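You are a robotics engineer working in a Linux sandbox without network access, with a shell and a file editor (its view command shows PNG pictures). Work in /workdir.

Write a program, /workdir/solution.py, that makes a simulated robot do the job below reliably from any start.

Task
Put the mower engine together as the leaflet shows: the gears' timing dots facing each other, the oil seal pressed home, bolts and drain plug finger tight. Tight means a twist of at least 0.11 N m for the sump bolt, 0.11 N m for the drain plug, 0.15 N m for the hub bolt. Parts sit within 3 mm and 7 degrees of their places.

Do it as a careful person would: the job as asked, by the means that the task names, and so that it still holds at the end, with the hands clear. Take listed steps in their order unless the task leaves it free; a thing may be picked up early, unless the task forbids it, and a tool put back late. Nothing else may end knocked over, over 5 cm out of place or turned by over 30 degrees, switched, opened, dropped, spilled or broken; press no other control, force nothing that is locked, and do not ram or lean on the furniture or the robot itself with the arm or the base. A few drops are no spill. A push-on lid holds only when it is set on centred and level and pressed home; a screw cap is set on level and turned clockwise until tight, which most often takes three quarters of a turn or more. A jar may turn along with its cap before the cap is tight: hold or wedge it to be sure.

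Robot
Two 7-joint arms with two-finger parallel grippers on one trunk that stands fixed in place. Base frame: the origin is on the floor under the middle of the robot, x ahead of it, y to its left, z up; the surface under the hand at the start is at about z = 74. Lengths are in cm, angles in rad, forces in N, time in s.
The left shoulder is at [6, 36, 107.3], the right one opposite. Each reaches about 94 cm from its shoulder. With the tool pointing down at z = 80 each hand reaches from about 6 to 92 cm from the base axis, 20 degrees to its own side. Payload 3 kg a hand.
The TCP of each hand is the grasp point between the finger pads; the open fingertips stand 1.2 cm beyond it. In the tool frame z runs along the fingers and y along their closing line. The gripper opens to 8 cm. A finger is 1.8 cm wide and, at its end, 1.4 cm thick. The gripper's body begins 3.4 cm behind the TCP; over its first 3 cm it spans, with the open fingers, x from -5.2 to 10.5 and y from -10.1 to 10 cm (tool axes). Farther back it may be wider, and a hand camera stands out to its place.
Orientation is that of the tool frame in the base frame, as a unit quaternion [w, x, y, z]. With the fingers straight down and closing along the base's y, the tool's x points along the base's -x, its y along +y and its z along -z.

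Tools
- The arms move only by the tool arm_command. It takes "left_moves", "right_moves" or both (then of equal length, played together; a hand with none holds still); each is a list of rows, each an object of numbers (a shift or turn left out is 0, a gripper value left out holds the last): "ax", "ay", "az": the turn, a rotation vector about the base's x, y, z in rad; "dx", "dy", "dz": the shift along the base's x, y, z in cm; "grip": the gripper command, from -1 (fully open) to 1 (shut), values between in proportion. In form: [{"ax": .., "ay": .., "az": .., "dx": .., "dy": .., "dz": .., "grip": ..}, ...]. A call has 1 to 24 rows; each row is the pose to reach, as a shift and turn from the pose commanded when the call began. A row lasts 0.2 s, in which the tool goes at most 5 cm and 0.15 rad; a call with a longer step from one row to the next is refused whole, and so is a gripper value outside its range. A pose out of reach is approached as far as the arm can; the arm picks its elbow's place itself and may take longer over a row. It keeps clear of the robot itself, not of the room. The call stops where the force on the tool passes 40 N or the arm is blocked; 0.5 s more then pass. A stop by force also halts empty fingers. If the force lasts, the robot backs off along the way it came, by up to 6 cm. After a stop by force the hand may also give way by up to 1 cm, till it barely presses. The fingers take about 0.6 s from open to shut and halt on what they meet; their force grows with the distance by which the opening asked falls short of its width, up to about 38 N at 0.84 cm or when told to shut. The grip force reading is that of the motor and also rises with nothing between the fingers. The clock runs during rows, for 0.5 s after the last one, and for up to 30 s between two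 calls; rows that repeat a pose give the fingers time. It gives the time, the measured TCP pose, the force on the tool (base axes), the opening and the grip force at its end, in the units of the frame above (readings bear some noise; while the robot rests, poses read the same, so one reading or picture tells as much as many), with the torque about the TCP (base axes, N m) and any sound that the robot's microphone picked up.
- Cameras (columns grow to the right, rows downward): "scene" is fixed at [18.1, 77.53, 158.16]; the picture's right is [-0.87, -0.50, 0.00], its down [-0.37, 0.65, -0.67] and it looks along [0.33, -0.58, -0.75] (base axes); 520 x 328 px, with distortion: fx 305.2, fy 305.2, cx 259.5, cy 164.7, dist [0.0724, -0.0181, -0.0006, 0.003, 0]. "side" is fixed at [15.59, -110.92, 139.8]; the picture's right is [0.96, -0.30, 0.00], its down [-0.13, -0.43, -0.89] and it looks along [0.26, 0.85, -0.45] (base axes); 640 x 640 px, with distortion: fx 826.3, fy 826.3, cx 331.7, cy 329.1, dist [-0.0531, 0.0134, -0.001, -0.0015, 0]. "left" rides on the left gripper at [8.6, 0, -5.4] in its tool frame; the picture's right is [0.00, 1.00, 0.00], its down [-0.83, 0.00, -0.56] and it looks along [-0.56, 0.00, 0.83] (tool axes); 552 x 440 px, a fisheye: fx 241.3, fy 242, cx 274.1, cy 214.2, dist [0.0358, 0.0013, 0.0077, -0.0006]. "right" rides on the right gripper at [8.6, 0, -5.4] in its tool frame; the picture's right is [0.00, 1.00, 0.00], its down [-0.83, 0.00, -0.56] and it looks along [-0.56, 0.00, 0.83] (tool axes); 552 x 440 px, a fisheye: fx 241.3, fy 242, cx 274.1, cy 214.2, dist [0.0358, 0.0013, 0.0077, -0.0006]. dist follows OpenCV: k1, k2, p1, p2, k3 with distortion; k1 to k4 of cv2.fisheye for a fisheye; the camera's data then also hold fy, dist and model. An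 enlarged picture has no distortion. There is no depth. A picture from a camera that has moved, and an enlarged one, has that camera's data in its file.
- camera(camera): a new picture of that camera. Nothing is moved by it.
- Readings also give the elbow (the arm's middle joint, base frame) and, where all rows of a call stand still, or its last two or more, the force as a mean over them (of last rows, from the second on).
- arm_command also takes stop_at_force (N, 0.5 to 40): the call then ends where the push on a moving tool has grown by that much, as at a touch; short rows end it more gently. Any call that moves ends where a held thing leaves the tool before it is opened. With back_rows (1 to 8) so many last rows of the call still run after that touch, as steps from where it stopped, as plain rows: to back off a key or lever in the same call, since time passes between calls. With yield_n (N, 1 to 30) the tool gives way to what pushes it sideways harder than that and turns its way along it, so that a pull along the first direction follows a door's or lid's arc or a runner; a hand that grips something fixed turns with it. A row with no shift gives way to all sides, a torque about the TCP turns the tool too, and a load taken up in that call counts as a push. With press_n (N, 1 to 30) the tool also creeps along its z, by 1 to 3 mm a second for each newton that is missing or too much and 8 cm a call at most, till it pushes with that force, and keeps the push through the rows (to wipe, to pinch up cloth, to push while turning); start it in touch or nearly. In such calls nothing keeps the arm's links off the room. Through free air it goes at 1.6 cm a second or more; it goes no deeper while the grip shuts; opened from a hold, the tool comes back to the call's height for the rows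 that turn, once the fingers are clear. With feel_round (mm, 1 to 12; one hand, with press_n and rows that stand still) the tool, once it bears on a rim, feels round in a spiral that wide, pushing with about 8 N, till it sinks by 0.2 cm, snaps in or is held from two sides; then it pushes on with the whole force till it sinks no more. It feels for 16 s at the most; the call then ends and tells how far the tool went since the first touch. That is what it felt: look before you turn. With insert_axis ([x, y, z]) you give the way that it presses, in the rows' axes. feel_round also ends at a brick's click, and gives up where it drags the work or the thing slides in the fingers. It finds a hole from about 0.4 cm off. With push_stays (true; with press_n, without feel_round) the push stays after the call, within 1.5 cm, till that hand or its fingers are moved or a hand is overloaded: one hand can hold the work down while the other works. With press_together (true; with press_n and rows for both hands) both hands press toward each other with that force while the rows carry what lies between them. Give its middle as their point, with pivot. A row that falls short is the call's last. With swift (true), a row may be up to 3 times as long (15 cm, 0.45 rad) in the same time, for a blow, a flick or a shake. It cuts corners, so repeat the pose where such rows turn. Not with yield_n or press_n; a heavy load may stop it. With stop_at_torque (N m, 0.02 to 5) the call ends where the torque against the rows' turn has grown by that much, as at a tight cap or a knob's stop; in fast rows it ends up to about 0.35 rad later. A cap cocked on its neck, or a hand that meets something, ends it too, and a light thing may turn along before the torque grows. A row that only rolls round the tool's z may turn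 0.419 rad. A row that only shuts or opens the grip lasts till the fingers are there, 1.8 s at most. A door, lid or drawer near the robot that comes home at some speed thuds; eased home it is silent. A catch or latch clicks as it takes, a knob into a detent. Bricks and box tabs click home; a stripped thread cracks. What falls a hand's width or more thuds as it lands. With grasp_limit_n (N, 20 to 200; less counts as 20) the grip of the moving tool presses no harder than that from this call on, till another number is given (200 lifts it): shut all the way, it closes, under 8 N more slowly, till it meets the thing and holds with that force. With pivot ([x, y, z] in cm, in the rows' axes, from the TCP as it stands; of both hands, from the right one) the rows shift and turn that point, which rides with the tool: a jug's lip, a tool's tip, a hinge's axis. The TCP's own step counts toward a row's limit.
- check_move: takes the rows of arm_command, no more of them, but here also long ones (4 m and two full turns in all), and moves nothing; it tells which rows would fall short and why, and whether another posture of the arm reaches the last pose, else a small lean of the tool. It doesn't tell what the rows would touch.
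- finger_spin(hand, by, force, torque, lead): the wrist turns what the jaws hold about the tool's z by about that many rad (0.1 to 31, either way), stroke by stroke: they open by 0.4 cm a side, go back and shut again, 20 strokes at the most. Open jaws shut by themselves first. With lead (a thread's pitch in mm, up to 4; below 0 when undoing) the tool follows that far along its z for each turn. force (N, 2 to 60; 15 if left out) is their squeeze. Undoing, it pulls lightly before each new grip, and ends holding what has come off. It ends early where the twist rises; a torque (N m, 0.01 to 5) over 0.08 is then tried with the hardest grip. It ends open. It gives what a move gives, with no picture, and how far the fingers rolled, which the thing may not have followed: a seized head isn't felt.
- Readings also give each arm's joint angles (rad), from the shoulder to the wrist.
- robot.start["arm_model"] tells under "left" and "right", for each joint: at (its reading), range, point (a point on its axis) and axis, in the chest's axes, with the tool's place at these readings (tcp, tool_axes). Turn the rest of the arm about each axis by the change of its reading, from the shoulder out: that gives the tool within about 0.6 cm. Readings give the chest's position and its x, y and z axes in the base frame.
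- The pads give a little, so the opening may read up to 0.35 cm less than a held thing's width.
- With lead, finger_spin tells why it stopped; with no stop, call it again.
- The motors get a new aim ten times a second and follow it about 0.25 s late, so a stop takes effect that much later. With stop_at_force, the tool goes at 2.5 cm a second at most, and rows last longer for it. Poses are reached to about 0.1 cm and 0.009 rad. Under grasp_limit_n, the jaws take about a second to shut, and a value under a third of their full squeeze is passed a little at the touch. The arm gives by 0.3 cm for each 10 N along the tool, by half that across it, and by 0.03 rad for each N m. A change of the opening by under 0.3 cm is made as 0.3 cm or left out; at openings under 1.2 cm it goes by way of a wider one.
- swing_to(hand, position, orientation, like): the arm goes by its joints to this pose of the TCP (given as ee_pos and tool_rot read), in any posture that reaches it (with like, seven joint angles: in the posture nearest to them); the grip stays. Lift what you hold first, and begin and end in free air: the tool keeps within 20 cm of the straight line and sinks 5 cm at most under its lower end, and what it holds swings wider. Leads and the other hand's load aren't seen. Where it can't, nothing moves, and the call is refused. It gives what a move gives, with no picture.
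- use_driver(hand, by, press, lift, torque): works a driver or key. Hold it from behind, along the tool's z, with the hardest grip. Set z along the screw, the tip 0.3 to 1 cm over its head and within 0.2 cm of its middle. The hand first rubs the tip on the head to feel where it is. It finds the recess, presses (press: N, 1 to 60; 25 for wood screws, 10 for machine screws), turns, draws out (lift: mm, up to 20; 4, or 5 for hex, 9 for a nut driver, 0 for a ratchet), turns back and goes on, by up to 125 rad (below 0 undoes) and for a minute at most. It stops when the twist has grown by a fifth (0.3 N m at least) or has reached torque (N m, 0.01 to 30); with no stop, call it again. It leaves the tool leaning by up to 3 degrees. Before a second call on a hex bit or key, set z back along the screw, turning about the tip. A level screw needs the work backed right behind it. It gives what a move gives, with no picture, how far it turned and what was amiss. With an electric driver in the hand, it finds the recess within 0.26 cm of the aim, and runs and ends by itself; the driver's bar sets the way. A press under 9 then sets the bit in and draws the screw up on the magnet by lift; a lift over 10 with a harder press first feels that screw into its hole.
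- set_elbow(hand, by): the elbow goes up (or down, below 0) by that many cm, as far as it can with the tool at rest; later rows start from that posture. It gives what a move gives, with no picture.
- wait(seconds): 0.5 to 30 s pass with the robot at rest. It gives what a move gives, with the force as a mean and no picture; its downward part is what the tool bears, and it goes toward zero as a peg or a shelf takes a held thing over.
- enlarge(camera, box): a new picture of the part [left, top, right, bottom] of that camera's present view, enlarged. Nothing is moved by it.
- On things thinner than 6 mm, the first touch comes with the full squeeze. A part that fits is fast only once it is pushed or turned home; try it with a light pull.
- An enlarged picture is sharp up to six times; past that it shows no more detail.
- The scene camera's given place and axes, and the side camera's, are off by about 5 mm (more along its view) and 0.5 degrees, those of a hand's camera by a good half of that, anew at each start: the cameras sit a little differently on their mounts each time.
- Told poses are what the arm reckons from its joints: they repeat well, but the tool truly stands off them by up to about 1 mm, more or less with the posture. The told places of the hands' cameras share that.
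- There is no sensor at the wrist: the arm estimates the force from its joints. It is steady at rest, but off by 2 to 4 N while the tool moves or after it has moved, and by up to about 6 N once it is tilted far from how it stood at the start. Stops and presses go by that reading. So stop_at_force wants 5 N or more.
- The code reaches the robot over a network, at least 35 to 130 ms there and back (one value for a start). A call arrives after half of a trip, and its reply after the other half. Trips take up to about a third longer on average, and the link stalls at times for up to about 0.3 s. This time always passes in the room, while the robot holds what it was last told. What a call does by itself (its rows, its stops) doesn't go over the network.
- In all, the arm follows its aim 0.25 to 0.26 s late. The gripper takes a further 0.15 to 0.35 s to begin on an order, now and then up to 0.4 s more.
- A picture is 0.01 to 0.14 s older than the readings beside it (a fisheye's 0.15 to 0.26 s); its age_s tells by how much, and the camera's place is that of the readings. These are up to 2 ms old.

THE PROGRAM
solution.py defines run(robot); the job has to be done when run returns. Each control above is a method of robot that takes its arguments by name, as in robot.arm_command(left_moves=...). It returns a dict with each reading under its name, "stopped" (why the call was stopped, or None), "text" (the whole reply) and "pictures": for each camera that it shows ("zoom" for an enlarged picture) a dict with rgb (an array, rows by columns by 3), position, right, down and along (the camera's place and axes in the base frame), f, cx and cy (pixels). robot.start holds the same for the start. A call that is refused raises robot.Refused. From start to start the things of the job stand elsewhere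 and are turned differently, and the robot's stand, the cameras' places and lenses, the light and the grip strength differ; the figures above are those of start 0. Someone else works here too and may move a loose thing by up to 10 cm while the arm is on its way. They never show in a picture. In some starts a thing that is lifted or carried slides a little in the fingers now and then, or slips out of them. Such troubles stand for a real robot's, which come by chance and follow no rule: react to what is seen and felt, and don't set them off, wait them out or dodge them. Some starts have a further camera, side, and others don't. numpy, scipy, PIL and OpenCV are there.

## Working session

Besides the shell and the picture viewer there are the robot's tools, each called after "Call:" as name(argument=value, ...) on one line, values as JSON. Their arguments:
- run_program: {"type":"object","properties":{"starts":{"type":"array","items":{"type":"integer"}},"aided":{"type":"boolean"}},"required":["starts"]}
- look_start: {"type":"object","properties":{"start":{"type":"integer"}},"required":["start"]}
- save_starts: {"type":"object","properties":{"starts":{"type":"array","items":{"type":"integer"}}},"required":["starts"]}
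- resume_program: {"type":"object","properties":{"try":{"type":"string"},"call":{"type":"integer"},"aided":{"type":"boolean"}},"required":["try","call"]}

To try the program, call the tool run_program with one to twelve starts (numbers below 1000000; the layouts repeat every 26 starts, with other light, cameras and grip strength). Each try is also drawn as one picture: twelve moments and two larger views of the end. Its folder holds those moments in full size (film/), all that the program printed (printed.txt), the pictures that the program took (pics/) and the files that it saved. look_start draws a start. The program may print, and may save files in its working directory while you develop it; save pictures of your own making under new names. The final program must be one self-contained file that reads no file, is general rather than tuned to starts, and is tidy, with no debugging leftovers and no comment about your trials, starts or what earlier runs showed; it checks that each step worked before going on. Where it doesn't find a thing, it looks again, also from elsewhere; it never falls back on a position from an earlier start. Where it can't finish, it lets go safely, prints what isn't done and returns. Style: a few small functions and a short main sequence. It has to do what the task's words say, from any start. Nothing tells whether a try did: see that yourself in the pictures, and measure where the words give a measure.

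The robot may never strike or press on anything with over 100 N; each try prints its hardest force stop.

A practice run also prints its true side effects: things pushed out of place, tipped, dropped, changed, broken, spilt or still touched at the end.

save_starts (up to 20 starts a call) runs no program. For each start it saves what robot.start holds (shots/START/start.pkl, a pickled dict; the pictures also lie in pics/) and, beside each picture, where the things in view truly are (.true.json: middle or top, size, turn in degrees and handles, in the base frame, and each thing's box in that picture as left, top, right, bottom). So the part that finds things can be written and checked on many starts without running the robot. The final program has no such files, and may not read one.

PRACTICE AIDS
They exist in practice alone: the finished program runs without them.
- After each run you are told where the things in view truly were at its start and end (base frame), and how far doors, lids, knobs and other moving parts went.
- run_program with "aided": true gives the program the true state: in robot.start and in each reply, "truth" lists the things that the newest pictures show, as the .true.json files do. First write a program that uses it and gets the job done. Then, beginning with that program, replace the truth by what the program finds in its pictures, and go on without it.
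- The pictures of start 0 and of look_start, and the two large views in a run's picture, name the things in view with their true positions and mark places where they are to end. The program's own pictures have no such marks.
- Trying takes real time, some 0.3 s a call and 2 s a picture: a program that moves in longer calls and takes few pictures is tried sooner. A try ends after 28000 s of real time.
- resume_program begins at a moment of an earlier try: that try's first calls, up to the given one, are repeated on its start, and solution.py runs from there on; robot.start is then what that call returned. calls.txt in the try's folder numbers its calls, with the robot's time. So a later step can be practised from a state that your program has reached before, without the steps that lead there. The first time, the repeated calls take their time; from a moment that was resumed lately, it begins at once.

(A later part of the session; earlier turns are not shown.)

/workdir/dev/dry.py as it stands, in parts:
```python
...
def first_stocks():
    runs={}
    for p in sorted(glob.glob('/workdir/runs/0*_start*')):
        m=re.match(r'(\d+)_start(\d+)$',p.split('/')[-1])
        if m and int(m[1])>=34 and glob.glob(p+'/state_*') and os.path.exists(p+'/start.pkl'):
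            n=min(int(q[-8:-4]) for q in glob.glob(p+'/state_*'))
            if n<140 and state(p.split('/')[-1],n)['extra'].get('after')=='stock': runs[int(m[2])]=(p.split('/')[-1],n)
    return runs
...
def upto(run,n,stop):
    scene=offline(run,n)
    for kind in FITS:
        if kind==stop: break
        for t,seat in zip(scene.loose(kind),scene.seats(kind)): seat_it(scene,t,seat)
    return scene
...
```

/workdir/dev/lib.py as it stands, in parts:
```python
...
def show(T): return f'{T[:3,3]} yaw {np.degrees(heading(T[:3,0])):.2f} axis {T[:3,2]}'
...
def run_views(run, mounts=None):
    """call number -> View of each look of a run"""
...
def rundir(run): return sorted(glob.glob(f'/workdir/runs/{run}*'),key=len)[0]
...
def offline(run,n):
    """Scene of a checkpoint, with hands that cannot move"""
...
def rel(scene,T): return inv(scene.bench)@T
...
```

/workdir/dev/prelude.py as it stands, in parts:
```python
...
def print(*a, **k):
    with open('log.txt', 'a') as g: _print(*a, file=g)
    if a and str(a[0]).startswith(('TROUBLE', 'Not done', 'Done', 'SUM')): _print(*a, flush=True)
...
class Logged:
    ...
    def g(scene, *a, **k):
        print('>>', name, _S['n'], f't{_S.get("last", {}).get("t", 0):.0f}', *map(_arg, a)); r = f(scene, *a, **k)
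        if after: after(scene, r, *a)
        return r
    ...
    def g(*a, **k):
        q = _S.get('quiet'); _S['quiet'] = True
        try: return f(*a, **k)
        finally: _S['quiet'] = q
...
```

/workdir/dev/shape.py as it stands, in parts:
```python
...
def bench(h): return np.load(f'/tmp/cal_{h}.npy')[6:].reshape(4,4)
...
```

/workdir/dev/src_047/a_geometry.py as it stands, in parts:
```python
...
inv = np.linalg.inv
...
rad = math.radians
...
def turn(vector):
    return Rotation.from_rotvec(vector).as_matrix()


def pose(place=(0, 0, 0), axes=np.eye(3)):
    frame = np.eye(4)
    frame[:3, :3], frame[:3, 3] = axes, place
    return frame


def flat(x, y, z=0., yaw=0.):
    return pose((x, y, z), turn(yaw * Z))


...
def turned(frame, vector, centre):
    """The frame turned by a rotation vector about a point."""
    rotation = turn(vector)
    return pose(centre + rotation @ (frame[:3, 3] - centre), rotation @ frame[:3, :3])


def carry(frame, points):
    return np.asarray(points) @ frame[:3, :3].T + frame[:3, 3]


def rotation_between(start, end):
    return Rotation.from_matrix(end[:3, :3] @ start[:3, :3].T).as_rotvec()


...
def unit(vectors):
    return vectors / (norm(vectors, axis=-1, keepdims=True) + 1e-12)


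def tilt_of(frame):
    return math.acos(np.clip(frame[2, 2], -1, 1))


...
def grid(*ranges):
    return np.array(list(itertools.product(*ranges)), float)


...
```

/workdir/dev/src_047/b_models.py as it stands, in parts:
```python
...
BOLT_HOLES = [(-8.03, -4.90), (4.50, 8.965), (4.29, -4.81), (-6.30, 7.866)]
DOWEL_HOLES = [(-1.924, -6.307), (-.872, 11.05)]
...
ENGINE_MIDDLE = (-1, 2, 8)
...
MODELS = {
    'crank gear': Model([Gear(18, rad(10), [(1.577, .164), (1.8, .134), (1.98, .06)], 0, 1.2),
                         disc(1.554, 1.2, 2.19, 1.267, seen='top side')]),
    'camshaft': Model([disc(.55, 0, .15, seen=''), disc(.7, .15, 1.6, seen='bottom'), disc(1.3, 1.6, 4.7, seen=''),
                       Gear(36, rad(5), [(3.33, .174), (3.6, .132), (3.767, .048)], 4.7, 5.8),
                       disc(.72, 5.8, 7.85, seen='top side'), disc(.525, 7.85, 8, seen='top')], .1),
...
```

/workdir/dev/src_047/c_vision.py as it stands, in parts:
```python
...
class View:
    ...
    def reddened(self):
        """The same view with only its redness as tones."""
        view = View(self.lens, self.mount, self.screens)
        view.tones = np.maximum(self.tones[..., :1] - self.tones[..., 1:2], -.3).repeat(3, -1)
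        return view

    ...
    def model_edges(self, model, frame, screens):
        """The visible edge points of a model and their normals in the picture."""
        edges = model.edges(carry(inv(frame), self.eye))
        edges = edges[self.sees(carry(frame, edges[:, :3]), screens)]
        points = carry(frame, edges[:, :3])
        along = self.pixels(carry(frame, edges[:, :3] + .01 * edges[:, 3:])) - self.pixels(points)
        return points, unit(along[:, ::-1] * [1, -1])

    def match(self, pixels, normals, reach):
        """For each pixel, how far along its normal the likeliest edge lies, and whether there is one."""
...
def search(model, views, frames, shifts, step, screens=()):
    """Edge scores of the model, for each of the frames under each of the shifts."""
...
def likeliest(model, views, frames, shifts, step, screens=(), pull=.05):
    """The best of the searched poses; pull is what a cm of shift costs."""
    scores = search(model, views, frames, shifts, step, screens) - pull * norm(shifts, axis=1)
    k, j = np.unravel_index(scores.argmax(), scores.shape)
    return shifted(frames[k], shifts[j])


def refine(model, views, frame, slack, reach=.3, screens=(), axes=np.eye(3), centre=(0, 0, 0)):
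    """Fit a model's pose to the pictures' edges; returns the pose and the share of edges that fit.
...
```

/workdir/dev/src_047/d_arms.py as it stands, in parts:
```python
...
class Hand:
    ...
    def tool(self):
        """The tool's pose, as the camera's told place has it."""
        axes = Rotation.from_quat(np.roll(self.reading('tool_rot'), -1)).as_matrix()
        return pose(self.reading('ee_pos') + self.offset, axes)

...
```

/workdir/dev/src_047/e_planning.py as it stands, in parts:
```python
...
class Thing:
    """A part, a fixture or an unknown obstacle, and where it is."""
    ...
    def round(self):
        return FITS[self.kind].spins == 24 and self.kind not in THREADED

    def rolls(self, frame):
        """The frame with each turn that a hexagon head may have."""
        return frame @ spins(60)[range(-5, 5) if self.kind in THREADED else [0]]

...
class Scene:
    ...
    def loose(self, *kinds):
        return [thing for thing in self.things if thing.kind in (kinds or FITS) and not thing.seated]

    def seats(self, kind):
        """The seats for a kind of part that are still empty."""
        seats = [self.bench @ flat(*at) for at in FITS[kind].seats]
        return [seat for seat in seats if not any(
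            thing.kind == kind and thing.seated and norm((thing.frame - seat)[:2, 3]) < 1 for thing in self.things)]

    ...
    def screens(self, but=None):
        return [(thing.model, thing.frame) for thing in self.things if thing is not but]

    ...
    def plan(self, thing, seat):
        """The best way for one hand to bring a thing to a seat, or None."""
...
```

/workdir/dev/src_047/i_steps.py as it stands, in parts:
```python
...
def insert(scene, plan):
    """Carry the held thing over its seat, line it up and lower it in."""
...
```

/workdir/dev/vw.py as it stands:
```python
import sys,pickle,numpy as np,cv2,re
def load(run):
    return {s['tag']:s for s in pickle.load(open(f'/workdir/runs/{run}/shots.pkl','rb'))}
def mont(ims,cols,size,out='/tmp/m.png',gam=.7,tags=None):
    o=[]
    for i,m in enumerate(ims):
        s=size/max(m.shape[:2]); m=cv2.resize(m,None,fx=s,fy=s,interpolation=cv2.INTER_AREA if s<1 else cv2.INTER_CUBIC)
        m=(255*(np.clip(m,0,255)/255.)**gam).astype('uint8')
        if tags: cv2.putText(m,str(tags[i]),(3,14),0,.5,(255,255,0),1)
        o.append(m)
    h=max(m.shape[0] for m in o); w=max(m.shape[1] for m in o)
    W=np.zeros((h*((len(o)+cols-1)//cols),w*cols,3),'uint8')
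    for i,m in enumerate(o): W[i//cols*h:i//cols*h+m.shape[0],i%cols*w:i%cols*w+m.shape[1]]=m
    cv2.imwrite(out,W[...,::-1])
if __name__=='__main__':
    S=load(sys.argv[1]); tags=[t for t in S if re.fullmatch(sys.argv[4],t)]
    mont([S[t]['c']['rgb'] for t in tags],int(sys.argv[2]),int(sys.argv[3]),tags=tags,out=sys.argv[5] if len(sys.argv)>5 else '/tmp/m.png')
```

```bash
cd /workdir; cat > dev/t_gask.py <<'EOF'
from dry import *
def test(run):
    log=open(rundir(run)+'/log.txt').read()
    m=re.search(r'fit_(\d+)_\d+_gasket share[^\n]*\nGAUGE gasket',log)
    if not m: return
    n=int(m[1]); V=run_views(run)
    ns=sorted(int(q[-8:-4]) for q in glob.glob(rundir(run)+'/state_*')); k=min(x for x in ns if x>=n)
    scene=offline(run,k); g=[t for t in scene.things if t.kind=='gasket'][0]; seat=scene.bench@flat(0,0,8)
    views=[V[n-1].reddened(),V[n].reddened()]; screens=scene.screens(g)
    out=[]
    frames=[turned(seat,t,carry(seat,ENGINE_MIDDLE)-8*Z) for t in grid(np.linspace(-.09,.09,7),np.linspace(-.09,.09,7),[0])]
    shifts=grid(*[(-.12,0,.12)]*2,np.arange(-.2,1.5,.1))
    t0=time.time()
    f=likeliest(g.model,views,frames,shifts,.1,screens,.01)
    f,s=refine(g.model,views,f,(.1,.1,.2,.03,.03,.03),.2,screens)
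    print(run,f'{s:.2f}',show(rel(scene,f)),carry(rel(scene,f),[(*h,0) for h in DOWEL_HOLES+BOLT_HOLES])[:,2]-8,f'{time.time()-t0:.1f}s')
for d in sorted(glob.glob('/workdir/runs/04[57]_start*')): test(d.split('/')[-1])
EOF
dev/r dev/t_gask.py
```

```text
045_start27 0.93 [-0.087 -0.013  8.017] yaw 0.00 axis [ 0. -0.  1.] [0.017 0.019 0.018 0.018 0.016 0.019] 0.7s
045_start29 0.86 [-0.012 -0.037  8.098] yaw 0.03 axis [0.    0.003 1.   ] [0.114 0.071 0.112 0.075 0.11  0.079] 0.9s
045_start31 0.93 [-0.068  0.021  7.932] yaw -0.14 axis [ 0.    -0.002  1.   ] [-0.078 -0.05  -0.073 -0.056 -0.078 -0.052] 0.7s
045_start32 0.91 [ 0.004 -0.035  8.039] yaw 0.09 axis [-0.002 -0.002  1.   ] [0.024 0.055 0.012 0.064 0.041 0.037] 0.7s
047_start13 0.94 [-0.123  0.047  8.451] yaw 1.10 axis [-0.01  -0.069  0.998] [-0.005  1.203  0.022  1.121  0.169  0.921] 0.7s
047_start14 0.93 [0.034 0.026 8.073] yaw 0.01 axis [0.003 0.002 1.   ] [0.09  0.055 0.103 0.045 0.072 0.075] 0.7s
047_start16 0.93 [ 0.018 -0.054  7.948] yaw -0.40 axis [-0.001 -0.     1.   ] [-0.055 -0.052 -0.062 -0.046 -0.048 -0.058] 0.7s
047_start17 0.93 [ 0.003 -0.029  7.991] yaw -0.07 axis [-0.002 -0.     1.   ] [-0.014 -0.009 -0.023 -0.    -0.003 -0.018] 0.7s
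047_start18 0.91 [-0.038 -0.028  8.04 ] yaw -0.19 axis [ 0.002 -0.002  1.   ] [0.032 0.062 0.047 0.047 0.022 0.067] 0.8s
047_start19 0.93 [0.068 0.005 7.975] yaw -0.03 axis [0.001 0.001 1.   ] [-0.016 -0.038 -0.014 -0.038 -0.022 -0.03 ] 0.7s
```

```bash
cd /workdir; dev/lg 047_start13 905 945 . 200 | grep -v "fit_09[01]" | head -60
```

```text
 905 t2079 arm_c l 5x[0.02,0.02,7.02] g8.0 -> [20.91,-20.19,11.43] side 71 tilt 12.1 F[0.0,-0.5,1.4] o7.99 g0.0 w1
>> approach 906 t2079 sump bolt@[20.0,-22.0,0.6]/83 left cost 3.9 w1.25 o2.15 to [-6.3,7.9,7.7]/0
 907 t2086 arm_c l 10x[0.0,0.0,22.67] -> [20.84,-20.09,27.31] side 71 tilt 12.1 F[0.6,-1.1,1.4] o7.99 g0.0 w3 left hand out of reach,approached as far as the arm can: row 8 (row 8: the arm is stretche
 908 t2088 swing l -> [18.14,-16.42,34.18] side 68 tilt 15.1 F[0.1,-1.8,2.1] o7.99 g0.1 dq 0.04 w1
 909 t2089 arm_c l 2x[0.0,0.0,0.0] g8.0 -> [18.15,-16.45,34.14] side 68 tilt 15.1 F[-0.4,-0.7,1.6] o7.99 g0.1 w1
 911 t2091 arm_c l 8x[3.11,-2.81,-21.23] -> [21.23,-19.24,12.86] side 68 tilt 15.1 F[0.1,-0.2,1.7] o7.99 g0.0 w1
 913 t2093 arm_c l 3x[0.03,-0.03,-1.78] -> [21.25,-19.23,11.08] side 68 tilt 15.1 F[0.0,-0.3,1.2] o7.99 g0.0 w1
 914 t2096 arm_c l 8x[0.0,0.0,-5.72] {'saf': 10.0} -> [21.25,-19.28,5.37] side 68 tilt 15.1 F[0.1,-0.8,2.4] o7.99 g0.0 w2
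>> pick 915 t2096 sump bolt@[20.0,-22.0,0.6]/84 left cost 3.9 w1.25 o2.15 to [-6.3,7.9,7.7]/0
 916 t2099 arm_c l 2x[0.0,0.0,0.0] g2.1 -> [21.25,-19.28,5.38] side 68 tilt 15.1 F[0.2,-0.7,2.4] o2.18 g0.0 w1
 917 t2102 arm_c l 10x[-0.01,-0.01,-3.51] {'saf': 10.0} -> [21.29,-19.27,1.84] side 68 tilt 15.1 F[0.3,-0.2,0.7] o2.18 g0.1 w1
 918 t2103 arm_c l 2x[0.0,0.0,0.0] g0.0 {'grasp_limit_n': 200} -> [21.29,-19.27,1.84] side 68 tilt 15.1 F[-0.4,0.4,1.1] o1.2 g34.2 w1
>> insert 918 t2103 left cost 3.9 w1.25 o2.15 to [-6.3,7.9,7.7]/0
 919 t2107 arm_c l 9x[0.0,0.0,6.62] {'saf': 30} -> [21.27,-19.28,8.44] side 68 tilt 15.1 F[0.1,-0.1,1.2] o1.2 g34.3 w4
 920 t2114 arm_c l 20x[-5.47,7.45,5.7,0.01,0.48,0.73] {'saf': 16} -> [15.76,-11.83,14.2] side 118 tilt 30.6 F[0.1,-1.4,1.5] o1.18 g33.7 w5
 921 t2118 arm_c l 21x[-4.05,5.72,0.95,0.06,0.54,0.72] {'saf': 16} -> [11.72,-6.11,15.09] side 160 tilt 46.4 F[0.9,-0.9,0.8] o1.18 g33.7 w4
 922 t2122 arm_c l 17x[2.19,5.97,2.3,0.02,0.47,0.53] {'saf': 16} -> [13.92,-0.14,17.45] side -170 tilt 57.3 F[-0.3,-0.3,0.3] o1.18 g33.8 w3
 923 t2126 arm_c l 6x[-0.95,7.66,0.0,-0.0,0.12,0.12] {'saf': 16} -> [12.98,7.51,17.41] side -161 tilt 59.4 F[-0.6,-0.1,0.4] o1.18 g33.8 w3
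 924 t2132 arm_c l 7x[-5.95,7.12,-7.98,-0.0,0.08,0.08] {'saf': 16} -> [7.04,14.63,9.5] side -155 tilt 61.0 F[1.9,1.0,2.7] o1.2 g34.0 w11
 925 t2137 arm_c l 5x[-7.66,2.28,-0.19,-0.01,0.07,0.08] {'saf': 16} -> [-0.59,16.98,9.26] side -148 tilt 62.2 F[0.3,0.9,1.4] o1.2 g34.3 w11
 926 t2142 arm_c l 8x[-7.66,-1.93,9.63,-0.02,0.2,0.2] {'saf': 16} -> [-8.28,15.04,18.89] side -127 tilt 65.7 F[-0.8,0.4,1.4] o1.2 g34.3 w8
 927 t2146 arm_c l 8x[2.04,-6.43,0.0,-0.04,0.21,0.2] {'saf': 16} -> [-6.26,8.64,18.88] side -91 tilt 68.6 F[0.3,0.5,-0.4] o1.2 g34.2 w4
 928 t2148 arm_c l 4x[0.0,0.0,-1.13] {'saf': 10.0} -> [-6.23,8.58,17.74] side -91 tilt 68.6 F[0.6,0.9,1.3] o1.2 g34.2 w1
 fit_0929_267_sumpbolt share 0.72 at [-6.332 8.086 11.866] yaw -72.7 axis [-0.002 0.004 1. ] moved [-0.007 0.024 -0.021] turned [ 0.001 -0.002 -0.592]
 fit_0929_268_sumpbolt share 0.79 at [-6.278 7.999 11.892] yaw -71.8 axis [-0.006 0.026 1. ] moved [ 0.047 -0.063 0.005] turned [-1.251 -0.241 0.333]
 fit_0929_269_sumpbolt share 0.81 at [-6.312 8.517 11.687] yaw -121.0 axis [ 0.006 -0.093 0.996] moved [-0.062 0.071 -0.009] turned [ 1.28 0.497 -0.773]
 fit_0931_270_cover share 0.72 at [0.01 0.085 8.192] yaw -0.1 moved [0.01 0.005 0.072]
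 932 t2150 arm_c l 4x[0.02,0.01,-0.16,-0.1,-0.01,-0.0] {'saf': 16} -> [-6.19,8.61,17.61] side -93 tilt 74.0 F[1.0,0.3,1.0] o1.2 g33.7 w2
 933 t2155 arm_c l 18x[0.0,0.0,-3.78] {'saf': 10} -> [-6.21,8.59,13.92] side -93 tilt 74.0 F[1.7,2.4,3.6] o1.2 g33.8 w6
 934 t2156 arm_c l 2x[0.0,0.0,0.0] g2.5 -> [-6.26,8.56,13.83] side -92 tilt 73.6 F[0.2,0.6,1.0] o2.5 g0.1 w3
 935 t2158 arm_c l 8x[-0.03,-0.02,2.52,0.01,-0.0,0.0] -> [-6.21,8.54,16.34] side -92 tilt 73.6 F[0.5,1.2,0.7] o2.5 g0.0 w2
>> gauge 935 t2158 sump bolt@[-6.3,7.9,10.3] 1.50
 fit_0937_271_cover share 0.72 at [-0.04 0.103 8.237] yaw -0.1 moved [ 0.04 0.023 -0.003]
 fit_0937_272_sumpbolt share 0.29 at [-6.474 8.09 7.441] yaw -4.4 moved [-0.068 0.03 0.103] turned [0. 0. 1.734]
GAUGE sump bolt -0.40 z 7.32 share 0.29
 938 t2161 arm_c l 9x[0.0,0.0,17.74] -> [-6.27,8.55,34.09] side -92 tilt 73.6 F[0.5,1.3,0.9] o2.5 g0.0 w2
 939 t2164 swing l -> [3.77,2.52,34.04] side -120 tilt 14.8 F[-0.4,-1.1,1.9] o2.5 g0.1 dq 0.01 w1
 940 t2165 arm_c l 5x[0.0,0.0,-7.0] g8.0 -> [3.73,2.55,27.1] side -120 tilt 14.9 F[1.2,-0.1,0.9] o7.97 g0.0 w1
>> gauge 940 t2165 sump bolt@[-6.3,7.9,10.3] 1.50
 fit_0942_273_cover share 0.71 at [-0.016 -0.027 8.36 ] yaw -0.1 moved [ 0.064 -0.107 0.12 ]
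 fit_0942_274_sumpbolt share 0.22 at [-6.337 7.813 7.938] yaw 3.4 moved [0.046 0.043 0.078] turned [ 0. 0. -2.481]
GAUGE sump bolt -0.02 z 7.70 share 0.22
Trouble: the sump bolt is not seen in its place.
>> withdraw 942 t2165
 943 t2168 arm_c l 6x[0.0,0.0,6.98] -> [3.77,2.59,34.03] side -120 tilt 14.9 F[0.1,-1.1,1.8] o7.97 g0.3 w1
>> take_stock 943 t2168
 944 t2172 swing l -> [-12.87,59.1,38.05] side -180 tilt 0.0 F[-0.1,-1.4,2.1] o7.97 g0.0 dq 0.04 w2
 945 t2174 swing r -> [-9.14,-42.08,33.91] side 150 tilt 15.1 F[-1.2,-0.1,0.4] o2.47 g0.0 dq 0.01 w1
```

```bash
cd /workdir; cat > dev/t_piv.py <<'EOF'
from dry import *
V=run_views('047_start13')
ims=[cv2.imread(p)[...,::-1] for p in sorted(glob.glob('/workdir/runs/047_start13/fit_0929_*'))[::2]]+[(255*(V[n].rgb/255)**.7).astype('u1') for n in (930,931)]
ims=[cv2.resize(np.ascontiguousarray(i),(520,int(520*i.shape[0]/i.shape[1]))) for i in ims]
H=max(i.shape[0] for i in ims); ims=[np.pad(i,((0,H-i.shape[0]),(0,0),(0,0))) for i in ims]
cv2.imwrite('/tmp/m.png',np.concatenate([np.concatenate(ims[:2],1),np.concatenate(ims[2:],1)])[...,::-1])
EOF
dev/r dev/t_piv.py
```

```text
(no output)
```

View /tmp/m.png

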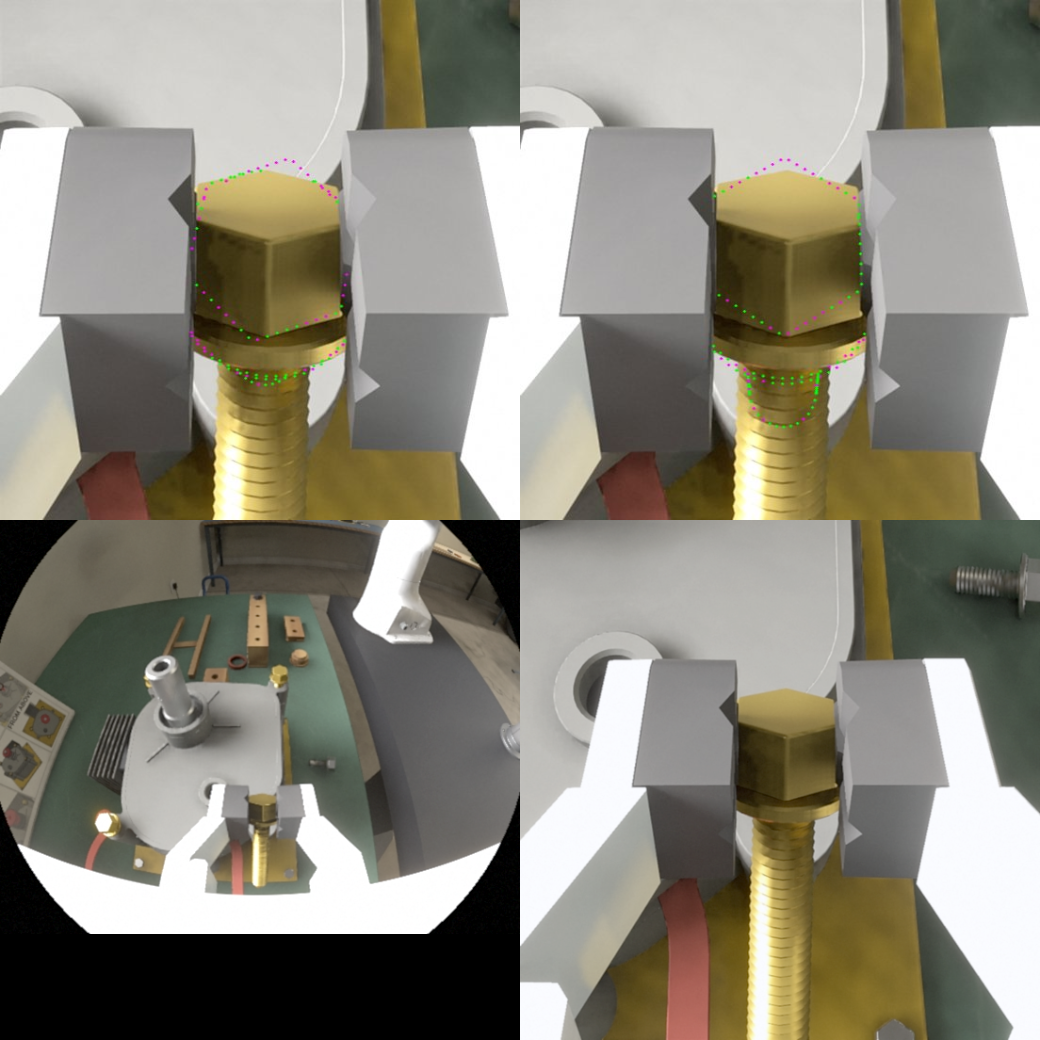

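```bash
cd /workdir; cat dev/t_reg.py | head -40; cat > dev/t_piv.py <<'EOF'
from dry import *
def cases(run):
    log=open(rundir(run)+'/log.txt').read().split('\n'); out=[]
    for i,l in enumerate(log):
        m=re.match(r'\s*fit_(\d+)_\d+_(sumpbolt|hubbolt|drainplug|dowel|strainer) share (\S+) at \[(.*?)\] yaw (\S+) axis \[(.*?)\] moved \[(.*?)\]',l)
        if m and ' arm_c ' in log[i-1] and float(re.search(r' g([\d.]+) w',log[i-1])[1])>15:
            out.append((int(m[1]),m[2],np.array(m[4].split(),float),float(m[5]),np.array(m[6].split(),float)))
    return out
K={'sumpbolt':'sump bolt','hubbolt':'hub bolt','drainplug':'drain plug','dowel':'dowel','strainer':'strainer'}
for run in sys.argv[1:]:
    V=run_views(run); ns=sorted(int(q[-8:-4]) for q in glob.glob(rundir(run)+'/state_*'))
    for n,k,p,yaw,ax in cases(run):
        if 'bolt' not in k: continue
        scene=offline(run,max(x for x in ns if x<=n)); kind=K[k]; model=MODELS[kind]; view=V[n]; tool=view.tool
        R=turn(np.cross(Z,ax))@turn(rad(yaw)*Z); thing=Thing(kind,pose(p+scene.bench[:3,3],R)); views=[view]; screens=[(t.model,t.frame) for t in scene.things if t.seated or t.kind=='case']
        side,up=tool[:3,1],thing.frame[:3,2]; axes=np.c_[unit(np.cross(side,up)),side,up]; centre=carry(inv(thing.frame),tool[:3,3])
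        res=[]
        for lo,hi in ((-1.5,-.65),(-.6,.6),(.65,1.5)):
            turns=grid([0],np.arange(lo,hi+.01,.075),[0])@axes.T
            frames=[turned(f,v,tool[:3,3]) for v in turns for f in thing.rolls(thing.frame)[1::2]]
            shifts=grid(np.linspace(-.6,.6,9),[0],np.linspace(-1.2,.6,13))@axes.T
            sc=search(model,views,frames,shifts,.17,screens).max()
            f=likeliest(model,views,frames,shifts,.17,screens)
            f,s=refine(model,views,f,(.15,.06,.1,.024,.06,.06),.15+model.radius*.06,screens,axes,centre)
            res.append(f'{rotation_between(thing.frame,f)@side:+.2f} sc{sc:.2f} s{s:.2f} n{len(view.model_edges(model,f,screens)[0])}')
        print(run,n,k,f'tilt {np.degrees(np.arccos(-tool[2,2])):.0f}',' | '.join(res),flush=True)
EOF
dev/r dev/t_piv.py 047_start13 047_start18 047_start19
```

```text
"""offline: locate / regard on logged pictures of bolts"""
from lib import *
def frame_of(line,sc):
    m=re.search(r'at \[(.*?)\] yaw (\S+) axis \[(.*?)\]',line); p=np.array(m[1].split(),float)+sc.bench[:3,3]; z=unit(np.array(m[3].split(),float))
    x=np.array([math.cos(rad(float(m[2]))),math.sin(rad(float(m[2]))),0]); x=unit(x-z*(x@z)); return pose(p,np.c_[x,np.cross(z,x),z])
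class H:
    def __init__(s,v,thing): s.tool,s.load,s.grasp,s.v=v.tool,thing,inv(thing.frame)@v.tool,v
    def look(s,*a): return s.v
for run in sys.argv[1:]:
    V=run_views(run); log=open(rundir(run)+'/log.txt').read().split('\n'); n=None; held=False; done=set()
    for l in log:
        if l.startswith('CHECKPOINT'): n=int(l.split()[1])
        if l.startswith('>> '): held=l.startswith('>> insert')
        m=re.match(r'  fit_(\d+)_\d+_(sumpbolt|hubbolt) share (\S+)',l)
        if held and m and int(m[1]) not in done and 'axis' in l:
            done.add(int(m[1])); sc=offline(run,n); t=Thing(m[2].replace('bolt',' bolt'),frame_of(l,sc)); t0=time.time()
            h=H(V[int(m[1])],t)
            try: regard(sc,h); print(run,m[1],m[3],'tilt',np.degrees(tilt_of(t.frame)).round(1),'tool',(180-np.degrees(tilt_of(h.tool))).round(),round(time.time()-t0,1))
            except Trouble as e: print(run,m[1],e)
            held=False
047_start13 726 sumpbolt tilt 68 -0.74 sc0.84 s0.49 n133 | +0.00 sc1.00 s0.94 n167 | +1.02 sc0.47 s0.42 n139
047_start13 757 sumpbolt tilt 34 -0.83 sc0.98 s0.68 n222 | +0.01 sc1.00 s0.92 n285 | +0.65 sc0.92 s0.57 n225
047_start13 847 sumpbolt tilt 68 -1.41 sc0.98 s0.59 n149 | -0.05 sc1.00 s0.89 n122 | +1.41 sc0.75 s0.54 n122
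047_start13 854 sumpbolt tilt 69 -1.38 sc0.99 s0.65 n142 | +0.04 sc1.00 s0.83 n103 | +1.37 sc0.73 s0.41 n126
047_start13 861 sumpbolt tilt 69 -1.37 sc0.99 s0.62 n141 | +0.05 sc1.00 s0.85 n103 | +1.34 sc0.72 s0.52 n128
047_start13 868 sumpbolt tilt 69 -1.34 sc0.96 s0.64 n139 | +0.06 sc1.00 s0.85 n103 | +1.41 sc0.74 s0.53 n126
047_start13 875 sumpbolt tilt 69 -1.44 sc0.95 s0.54 n208 | -0.01 sc1.00 s0.83 n109 | +1.18 sc0.75 s0.42 n131
047_start13 929 sumpbolt tilt 69 -0.72 sc1.00 s0.75 n102 | +0.08 sc0.98 s0.72 n101 | +1.52 sc0.72 s0.42 n117
047_start13 1022 sumpbolt tilt 0 -0.91 sc0.92 s0.64 n119 | -0.00 sc1.00 s0.96 n195 | +0.63 sc0.89 s0.52 n203
047_start18 755 sumpbolt tilt 68 -0.67 sc0.87 s0.55 n109 | +0.08 sc1.00 s0.86 n153 | +1.24 sc0.69 s0.46 n127
047_start18 784 sumpbolt tilt 68 -1.44 sc0.98 s0.61 n204 | +0.03 sc1.00 s0.89 n102 | +1.44 sc0.75 s0.37 n118
047_start18 791 sumpbolt tilt 68 -1.45 sc0.99 s0.65 n202 | +0.02 sc1.00 s0.92 n105 | +1.37 sc0.73 s0.35 n124
047_start18 798 sumpbolt tilt 68 -1.47 sc0.98 s0.59 n202 | +0.02 sc1.00 s0.90 n105 | +1.38 sc0.72 s0.31 n122
047_start18 805 sumpbolt tilt 69 -1.48 sc0.99 s0.71 n195 | +0.02 sc1.00 s0.92 n104 | +1.37 sc0.73 s0.34 n122
047_start18 869 sumpbolt tilt 68 -0.70 sc0.83 s0.45 n77 | -0.01 sc1.00 s0.91 n169 | +0.65 sc0.49 s0.44 n195
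047_start18 970 sumpbolt tilt 68 -1.47 sc0.98 s0.71 n237 | +0.08 sc1.00 s0.86 n93 | +0.86 sc0.69 s0.24 n159
047_start18 977 sumpbolt tilt 68 -1.47 sc0.98 s0.72 n239 | +0.05 sc1.00 s0.92 n103 | +0.92 sc0.69 s0.26 n162
047_start18 1776 hubbolt tilt 59 -1.45 sc0.85 s0.34 n206 | +0.01 sc1.00 s0.95 n153 | +0.61 sc0.81 s0.46 n155
047_start19 488 sumpbolt tilt 68 -0.61 sc0.87 s0.58 n135 | +0.09 sc1.00 s0.85 n150 | +0.94 sc0.60 s0.39 n146
047_start19 518 sumpbolt tilt 69 -0.57 sc0.87 s0.66 n133 | +0.08 sc1.00 s0.93 n152 | +0.61 sc0.54 s0.47 n171
047_start19 573 sumpbolt tilt 69 -0.73 sc0.86 s0.48 n87 | +0.08 sc1.00 s0.88 n153 | +0.94 sc0.49 s0.42 n157
047_start19 847 sumpbolt tilt 33 -0.78 sc1.00 s0.73 n83 | -0.16 sc1.00 s0.89 n141 | +1.31 sc1.00 s0.68 n176
047_start19 1462 hubbolt tilt 45 -0.66 sc0.97 s0.61 n136 | -0.07 sc1.00 s0.95 n152 | +1.47 sc0.62 s0.45 n270
```

```bash
cd /workdir; cat > dev/ins.py <<'EOF'
import re,sys,glob
for d in sorted(sum((glob.glob(f'/workdir/runs/{a}*') for a in sys.argv[2:]),[])):
    try: log=open(d+'/log.txt').read()
    except OSError: continue
    out=[]
    for m in re.finditer(r'>> pick (\d+) t\d+ ([a-z ]+)@(\[.*?\])(/\d+)? (\w)\w+ cost (\S+) w(\S+) o\S+ to (\[.*?\])/\d+\n((?:(?!>> ).*\n)*)>> insert((?:(?!>> ).*\n)*)',log):
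        if not re.search(sys.argv[1],m[2]): continue
        tries=len(re.findall(r'fit_\d+_\d+_(?:case|cover) share.*moved \[[^\]]*\] turned \[0\. 0\. 0\.\]\n\s+\d+ t',m[10]))
        t0=re.findall(r'tilt ([\d.]+)',m[9]); t1=re.findall(r'tilt ([\d.]+)',m[10])
        out.append(f"{m[2][:4]}{'L' if m[4] else ''} w{m[7][:4]} c{m[6]} {float(t0[-1]):.0f}>{float(t1[-1]):.0f} x{tries}"+('!' if 'Trouble' in m[10] else ''))
    print(d.split('/')[-1][:3],d.split('start')[-1],' | '.join(out))
EOF
python3 dev/ins.py bolt 044 045 047
```

```text
044 1 
044 3 
044 4 
044 6 
044 7 
044 8 
045 26 
045 27 sumpL w1.25 c2.8 15>68 x1 | sumpL w0.76 c3.6 0>83 x1 | sumpL w0.76 c2.5 15>69 x1 | sumpL w1.25 c3.3 15>72 x1 | hub L w1.6 c2.6 15>59 x1
045 28 
045 29 sumpL w1.25 c3.0 15>68 x1 | sumpL w1.25 c3.2 15>68 x1 | sumpL w1.25 c5.7 40>43 x1 | sumpL w1.25 c4.0 15>79 x6 | hub L w1.6 c2.6 30>44 x1
045 30 
045 31 sumpL w0.76 c2.3 15>69 x1 | sumpL w0.76 c3.2 0>83 x1 | sumpL w1.25 c4.0 15>68 x1 | sumpL w1.25 c3.2 15>68 x1 | hub L w1.6 c2.6 15>59 x1
045 32 sumpL w0.76 c2.5 15>69 x1 | sumpL w0.76 c2.6 15>68 x1 | sumpL w0.76 c4.4 15>68 x1 | sumpL w0.76 c3.4 15>69 x1 | hub L w1.6 c2.6 15>59 x1
045 33 
045 34 
045 35 
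045 36 
045 37 
047 13 sumpL w0.76 c2.7 15>68 x1 | sumpL w1.25 c4.5 50>34 x1 | sumpL w1.25 c3.5 15>75 x5 | sumpL w1.25 c3.9 15>74 x1 | sump w1.25 c2.9 1>0 x1
047 14 sumpL w0.76 c2.4 15>68 x1 | sumpL w0.76 c5.5 0>85 x1 | sumpL w0.76 c2.6 15>69 x1 | sumpL w1.25 c3.1 15>75 x1 | hub L w1.6 c2.6 15>59 x1
047 15 
047 16 sumpL w0.76 c2.5 15>69 x1 | sumpL w0.76 c2.9 15>68 x1 | sumpL w1.25 c4.7 15>79 x4 | sumpL w1.25 c3.2 15>68 x1 | hub L w1.6 c3.0 15>59 x1
047 17 sumpL w0.76 c3.3 15>69 x1 | sumpL w0.76 c6.2 0>84 x1 | sumpL w0.76 c3.3 15>68 x1 | sump w1.25 c2.5 2>2 x1
047 18 sumpL w0.76 c2.8 15>68 x1 | sumpL w1.25 c3.6 15>68 x4 | sumpL w0.76 c2.6 15>68 x1 | sumpL w1.25 c2.9 15>65 x2 | hub L w1.6 c3.1 15>32 x0! | hub L w1.6 c3.1 15>59 x1
047 19 sumpL w0.76 c2.9 15>68 x1 | sumpL w0.76 c3.5 15>69 x1 | sumpL w0.76 c2.9 15>69 x1 | sumpL w0.76 c6.0 50>33 x1 | hub L w1.6 c2.3 29>49 x1
```

```bash
cd /workdir; dev/lg 047_start13 846 866 . 170; echo; dev/lg 047_start18 783 812 'sumpbolt|saf.: 10' 170; grep -n "insert" runs/047_start16/log.txt | tail -12 | head -5
```

```text
 846 t1984 arm_c r 4x[0.0,-0.0,-1.16] {'saf': 10.0} -> [-8.64,-4.5,17.62] side -30 tilt 68.3 F[-2.4,-2.1,-1.1] o1.2 g33.6 w1
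 fit_0847_221_sumpbolt share 0.82 at [-8.04 -4.878 11.907] yaw -60.9 axis [ 0.003 -0.004 1. ] moved [-0.035 -0.049 0.03 ] turned [-0.004 0.005 -1.212]
 fit_0847_222_sumpbolt share 0.88 at [-8.217 -4.887 11.8 ] yaw -60.1 axis [ 0.046 -0.006 0.999] moved [-0.213 -0.057 -0.076] turned [ 0.095 2.429 -0.385]
 fit_0847_223_sumpbolt share 0.83 at [-8.229 -4.871 11.863] yaw -6.1 axis [ 0.041 -0.004 0.999] moved [-0.225 -0.041 -0.014] turned [-0.004 2.156 -0.394]
 fit_0849_224_cover share 0.68 at [ 0.028 -0.006 8.282] yaw -0.1 moved [ 0.028 -0.006 0.042]
 850 t1986 arm_c r 3x[0.03,0.04,-0.26,0.0,-0.0,0.01] {'saf': 16} -> [-8.61,-4.48,17.36] side -30 tilt 68.3 F[-2.8,-1.6,-0.6] o1.2 g34.6 w1
 851 t1988 arm_c r 18x[0.0,0.0,-3.78] {'saf': 10} -> [-8.64,-4.47,16.76] side -30 tilt 68.4 F[-1.8,-1.2,-0.2] o1.2 g34.5 w3 stopped in row 5 (right hand): TOUCH
 852 t1989 arm_c r 15x[0.01,-0.02,-3.17] {'saf': 10} -> [-8.65,-4.46,16.76] side -30 tilt 68.4 F[-2.1,-1.6,-0.3] o1.2 g34.2 w3 stopped in row 3 (right hand): TOUCH
 853 t1990 arm_c r 4x[0.02,-0.03,1.01] {'saf': 10.0} -> [-8.61,-4.49,17.75] side -29 tilt 69.0 F[-0.5,-1.6,-2.2] o1.2 g34.3 w2
 fit_0854_225_sumpbolt share 0.85 at [-7.927 -4.899 12.07 ] yaw -61.0 axis [-0.005 0.005 1. ] moved [0.037 0.019 0.024] turned [-0. 0. 0.015]
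 fit_0854_226_sumpbolt share 0.91 at [-8.181 -4.858 12.022] yaw -60.2 axis [ 0.048 -0.006 0.999] moved [-0.218 0.059 -0.024] turned [0.612 3.029 0.81 ]
 fit_0854_227_sumpbolt share 0.91 at [-8.181 -4.858 12.022] yaw -60.2 axis [ 0.048 -0.006 0.999] moved [-0.218 0.059 -0.024] turned [0.612 3.029 0.81 ]
 fit_0856_228_cover share 0.68 at [ 0.037 -0.001 8.278] yaw -0.1 moved [ 0.037 -0.001 0.038]
 857 t1993 arm_c r 3x[-0.01,-0.01,-0.42] {'saf': 16} -> [-8.62,-4.49,17.33] side -29 tilt 69.0 F[-1.8,-1.0,-1.2] o1.2 g34.2 w1
 858 t1994 arm_c r 18x[0.0,0.0,-3.78] {'saf': 10} -> [-8.6,-4.49,16.76] side -30 tilt 68.9 F[-1.2,-1.2,-0.7] o1.2 g34.0 w3 stopped in row 5 (right hand): TOUCH
 859 t1996 arm_c r 15x[-0.05,-0.01,-3.19,0.0,0.01,-0.0] {'saf': 10} -> [-8.6,-4.49,16.76] side -30 tilt 68.8 F[-1.6,-1.5,-1.2] o1.2 g33.8 w3 stopped in row 3 (right hand)
 860 t1997 arm_c r 3x[-0.05,-0.01,0.99] {'saf': 10.0} -> [-8.66,-4.53,17.72] side -30 tilt 68.5 F[-1.1,-0.9,-1.9] o1.2 g33.7 w2
 fit_0861_229_sumpbolt share 0.85 at [-8.043 -4.895 12.035] yaw -56.9 axis [ 0.001 -0. 1. ] moved [-0.02 0.018 0.011] turned [-0.003 0. -1.881]
 fit_0861_230_sumpbolt share 0.83 at [-7.991 -4.89 12.049] yaw -56.6 axis [-0.01 0. 1. ] moved [0.032 0.023 0.025] turned [ 0.004 -0.638 -1.59 ]
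 fit_0861_231_sumpbolt share 0.90 at [-8.46 -4.673 12.115] yaw -65.9 axis [ 0.085 -0.045 0.995] moved [-0.062 0.026 -0.016] turned [0.562 0.985 1.26 ]
 fit_0863_232_cover share 0.68 at [ 0.008 -0.011 8.276] yaw -0.1 moved [ 0.008 -0.011 0.036]
 864 t2000 arm_c r 3x[0.1,-0.03,-0.41] {'saf': 16} -> [-8.59,-4.51,17.35] side -30 tilt 68.5 F[-3.0,-0.3,-1.4] o1.2 g34.0 w1
 865 t2001 arm_c r 18x[0.0,0.0,-3.78] {'saf': 10} -> [-8.6,-4.51,16.76] side -30 tilt 68.5 F[-1.3,-1.4,-0.6] o1.2 g34.0 w3 stopped in row 5 (right hand): TOUCH
 866 t2002 arm_c r 15x[0.06,-0.02,-3.2] {'saf': 10} -> [-8.61,-4.52,16.75] side -30 tilt 68.5 F[-1.0,-1.8,-0.2] o1.2 g34.1 w3 stopped in row 3 (right hand): TOUCH

 783 t1852 arm_c l 4x[0.0,0.0,-1.18] {'saf': 10.0} -> [5.22,9.17,17.78] side -165 tilt 68.5 F[1.6,-0.3,-2.5] o1.2 g31.8 w1
 fit_0784_238_sumpbolt share 0.91 at [ 4.501 8.912 11.914] yaw 166.8 axis [-0.001 -0.002 1. ] moved [-0.044 -0.029 -0.012] turned [-0.002 -0.004 1.875]
 fit_0784_239_sumpbolt share 0.92 at [ 4.44 8.971 11.955] yaw 166.8 axis [ 0.012 -0.016 1. ] moved [-0.105 0.029 0.028] turned [0.83 0.758 1.856]
 fit_0784_240_sumpbolt share 0.87 at [ 4.366 8.867 11.968] yaw -138.8 axis [0.031 0.004 1. ] moved [ 0.236 0.036 -0.031] turned [ 0.867 -2.302 2.178]
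 788 t1856 arm_c l 18x[0.0,0.0,-3.78] {'saf': 10} -> [5.34,9.23,17.01] side -165 tilt 68.5 F[0.3,-0.6,-0.2] o1.2 g32.1 w8 stopped in row 5 (left hand): TOUCH
 789 t1857 arm_c l 16x[-0.01,0.03,-3.31] {'saf': 10} -> [5.36,9.23,17.0] side -165 tilt 68.5 F[0.5,-0.6,-1.1] o1.2 g32.3 w12 stopped in row 3 (left hand): TOUCH
 790 t1859 arm_c l 3x[-0.03,0.03,0.88] {'saf': 10.0} -> [5.33,9.27,17.84] side -165 tilt 68.5 F[0.1,-2.8,-3.3] o1.2 g32.0 w4
 fit_0791_242_sumpbolt share 0.91 at [ 4.607 8.988 12.008] yaw 164.4 axis [-0.001 -0.002 1. ] moved [-0.004 -0.024 0.034] turned [-0.005 -0.008 3.578]
 fit_0791_243_sumpbolt share 0.90 at [ 4.469 8.981 11.998] yaw 162.2 axis [ 0.027 -0. 1. ] moved [-0.141 -0.031 0.024] turned [-0.099 1.615 1.378]
 fit_0791_244_sumpbolt share 0.90 at [ 4.469 8.981 11.998] yaw 162.2 axis [ 0.027 -0. 1. ] moved [-0.141 -0.031 0.024] turned [-0.099 1.615 1.378]
 795 t1863 arm_c l 18x[0.0,0.0,-3.78] {'saf': 10} -> [5.29,9.28,16.98] side -165 tilt 68.5 F[1.0,-2.1,0.1] o1.2 g32.2 w9 stopped in row 5 (left hand): TOUCH
 796 t1864 arm_c l 16x[0.05,-0.01,-3.36] {'saf': 10} -> [5.29,9.29,16.98] side -165 tilt 68.5 F[1.2,-2.8,-0.4] o1.2 g31.9 w13 stopped in row 3 (left hand): TOUCH
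 797 t1866 arm_c l 3x[0.05,-0.02,0.82] {'saf': 10.0} -> [5.31,9.28,17.79] side -165 tilt 68.5 F[1.0,-1.6,-3.0] o1.2 g32.0 w3
 fit_0798_246_sumpbolt share 0.91 at [ 4.602 9.011 11.963] yaw 168.6 axis [-0.001 -0.002 1. ] moved [0.014 0.003 0.005] turned [ 0.002 0.004 -1.82 ]
 fit_0798_247_sumpbolt share 0.90 at [ 4.478 8.973 12. ] yaw 169.4 axis [0.026 0.007 1. ] moved [-0.109 -0.035 0.042] turned [-0.547 1.54 -1.011]
 fit_0798_248_sumpbolt share 0.92 at [ 4.51 9.005 12.011] yaw 165.6 axis [ 0.019 -0.002 1. ] moved [-0.078 -0.003 0.052] turned [0.018 1.166 1.204]
 802 t1870 arm_c l 18x[0.0,0.0,-3.78] {'saf': 10} -> [5.5,9.28,16.99] side -165 tilt 68.7 F[2.8,-2.0,-2.1] o1.2 g31.9 w10 stopped in row 5 (left hand): TOUCH
 803 t1871 arm_c l 16x[-0.04,-0.01,-3.33] {'saf': 10} -> [5.5,9.3,16.99] side -165 tilt 68.7 F[1.5,-1.9,-2.1] o1.2 g31.8 w12 stopped in row 3 (left hand): TOUCH
 804 t1872 arm_c l 3x[-0.04,-0.03,0.85] {'saf': 10.0} -> [5.42,9.27,17.8] side -165 tilt 68.5 F[1.9,-1.5,-2.5] o1.2 g32.2 w4
 fit_0805_250_sumpbolt share 0.91 at [ 4.708 8.964 12. ] yaw 167.1 axis [-0.001 0.002 1. ] moved [-0.002 -0.01 0.035] turned [ 0.001 -0.003 -1.749]
 fit_0805_251_sumpbolt share 0.90 at [ 4.581 8.909 12.005] yaw 167.9 axis [0.025 0.016 1. ] moved [-0.129 -0.065 0.041] turned [-0.82 1.485 -0.999]
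 fit_0805_252_sumpbolt share 0.90 at [ 4.581 8.909 12.005] yaw 167.9 axis [0.025 0.016 1. ] moved [-0.129 -0.065 0.041] turned [-0.82 1.485 -0.999]
 809 t1879 arm_c l 18x[0.0,0.0,-3.78] {'saf': 10} -> [5.19,9.29,13.72] side -165 tilt 68.5 F[5.8,-1.6,-0.6] o1.2 g31.9 w7 stopped in row 17 (left hand): the force on the 
 810 t1880 arm_c l 3x[-0.02,-0.01,-0.12] {'saf': 10} -> [5.25,9.3,13.57] side -165 tilt 68.4 F[6.3,-0.4,-0.8] o1.2 g32.0 w1
 fit_0814_255_sumpbolt share 0.76 at [4.603 9.022 7.602] yaw -13.8 moved [ 0.027 0.033 -0.076] turned [ 0. 0. -1.568]
993:>> insert 791 t1839 right cost 3.2 w1.25 o2.15 to [-6.3, 7.9, 7.7]/0
1410:   1141 t2582 arm_c l 12x[0.0, 0.0, 0.0, 0.0, 0.0, 0.0] {'press_n': 15, 'yield_n': 2, 'insert_axis': [0, 0, -1]} -> [-0.85, 10.98, 10.61] side 90 tilt 0.2 F[-3.4, 0.7, 15.2] M[-0.15, -0.1, 0.11] o0.0 g31.7 w85
1411:   1142 t2585 arm_c l 12x[0.0, 0.0, 0.0, 0.0, 0.0, 0.0] {'press_n': 30, 'yield_n': 2, 'insert_axis': [0, 0, -1]} -> [-0.85, 10.98, 10.61] side 90 tilt 0.0 F[-3.5, 0.1, 30.4] M[-0.07, -0.19, 0.13] o0.0 g31.9 w72
1413:   1144 t2589 arm_c l 5x[0.0, 0.0, 0.0, 0.0, 0.0, 0.0] {'press_n': 2, 'yield_n': 2, 'insert_axis': [0, 0, -1]} -> [-1.06, 11.04, 10.6] side 90 tilt 0.4 F[0.7, 2.4, 2.6] M[-0.15, -0.29, 0.13] o0.0 g32.1 w43
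1439:>> insert 1164 t2621 right cost 1.5 w1.7 o2.6 to [-3.0, 5.8, 11.2]/0
```

```bash
cd /workdir; cat > dev/t_shank.py <<'EOF'
from dry import *
import lib
orig=lying_grasps
runs=first_stocks()
for s in [13,14,16,17,18,19]:
    scene=upto(*runs[s],'sump bolt'); print('start',s)
    for t in scene.loose('sump bolt'):
        row=[]
        for seat in scene.seats('sump bolt'):
            c=[]
            for keep in (lambda g:g.width<1, lambda g:g.width>1):
                lib.lying_grasps=lambda th,f,keep=keep:[g for g in orig(th,f) if keep(g)]
                p=scene.plan(t,seat); c.append('  -  ' if not p else f'{p.cost:.1f}/{180-np.degrees(tilt_of(p.seat@p.grasp)):.0f}')
            row.append(' '.join(c))
        print('  ',rel(scene,t.frame)[:2,3].round(0),' | '.join(row),flush=True)
EOF
dev/r dev/t_shank.py
```

```text
start 13
   [-15. -17.] 3.0/68 4.7/68 | 2.7/68 4.7/68 | 3.0/68 4.7/68 | 4.2/68 5.2/68
   [-11. -40.]   -   4.9/33 |   -   4.5/33 |   -   4.5/33 |   -   4.7/33
   [-13. -26.]   -     -   |   -     -   |   -     -   |   -     -  
   [ -4. -37.]   -     -   |   -     -   |   -     -   |   -     -  
start 14
   [-14.  -8.]   -     -   |   -     -   |   -     -   |   -     -  
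   [-18.  -2.]   -     -   |   -     -   |   -     -   |   -     -  
   [-18.   1.] 6.4/84   -   | 5.5/84   -   | 5.7/84   -   | 6.9/84   -  
   [  6. -37.] 3.3/69 2.9/69 | 3.1/69 2.8/69 | 2.5/69 2.7/69 | 2.6/69 2.9/69
start 16
   [-16. -41.] 3.7/68 3.3/68 | 4.0/83 5.0/68 | 2.9/68 3.1/68 | 3.9/68 3.4/68
   [-17. -30.]   -   5.0/68 |   -   6.7/68 |   -   4.8/68 |   -   5.1/68
   [ -7. -12.]   -     -   |   -     -   |   -     -   |   -     -  
   [-20. -17.] 2.7/68   -   | 2.5/68   -   | 2.6/68   -   | 3.2/68   -  
start 17
   [-15. -38.] 4.0/84 3.8/69 | 4.5/69 3.8/69 | 3.3/69 3.6/69 | 3.5/69 3.7/69
   [ -1. -45.]   -     -   |   -     -   |   -     -   |   -     -  
   [ 17. -14.] 6.2/84   -   |   -     -   | 5.6/84   -   | 7.9/84   -  
start 18
   [-19.  -8.]   -     -   |   -     -   |   -     -   |   -     -  
   [ -4. -17.]   -   3.5/68 |   -   3.5/68 |   -   3.7/68 |   -   4.0/68
   [ 10. -11.] 3.5/68 4.4/68 | 3.4/68 4.3/68 | 2.8/68 4.2/68 | 3.4/68 4.2/68
   [-10. -31.]   -     -   |   -     -   |   -     -   |   -     -  
start 19
   [-18. -14.] 3.8/69 3.8/69 | 4.4/54 5.4/69 | 3.5/69 3.8/69 | 3.9/69 3.8/69
   [-19. -33.]   -     -   |   -     -   |   -     -   |   -     -  
   [24. -4.] 3.1/68   -   | 2.9/68   -   | 3.3/68   -   | 3.5/68   -  
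   [  3. -11.]   -     -   |   -     -   |   -     -   |   -     -  
```

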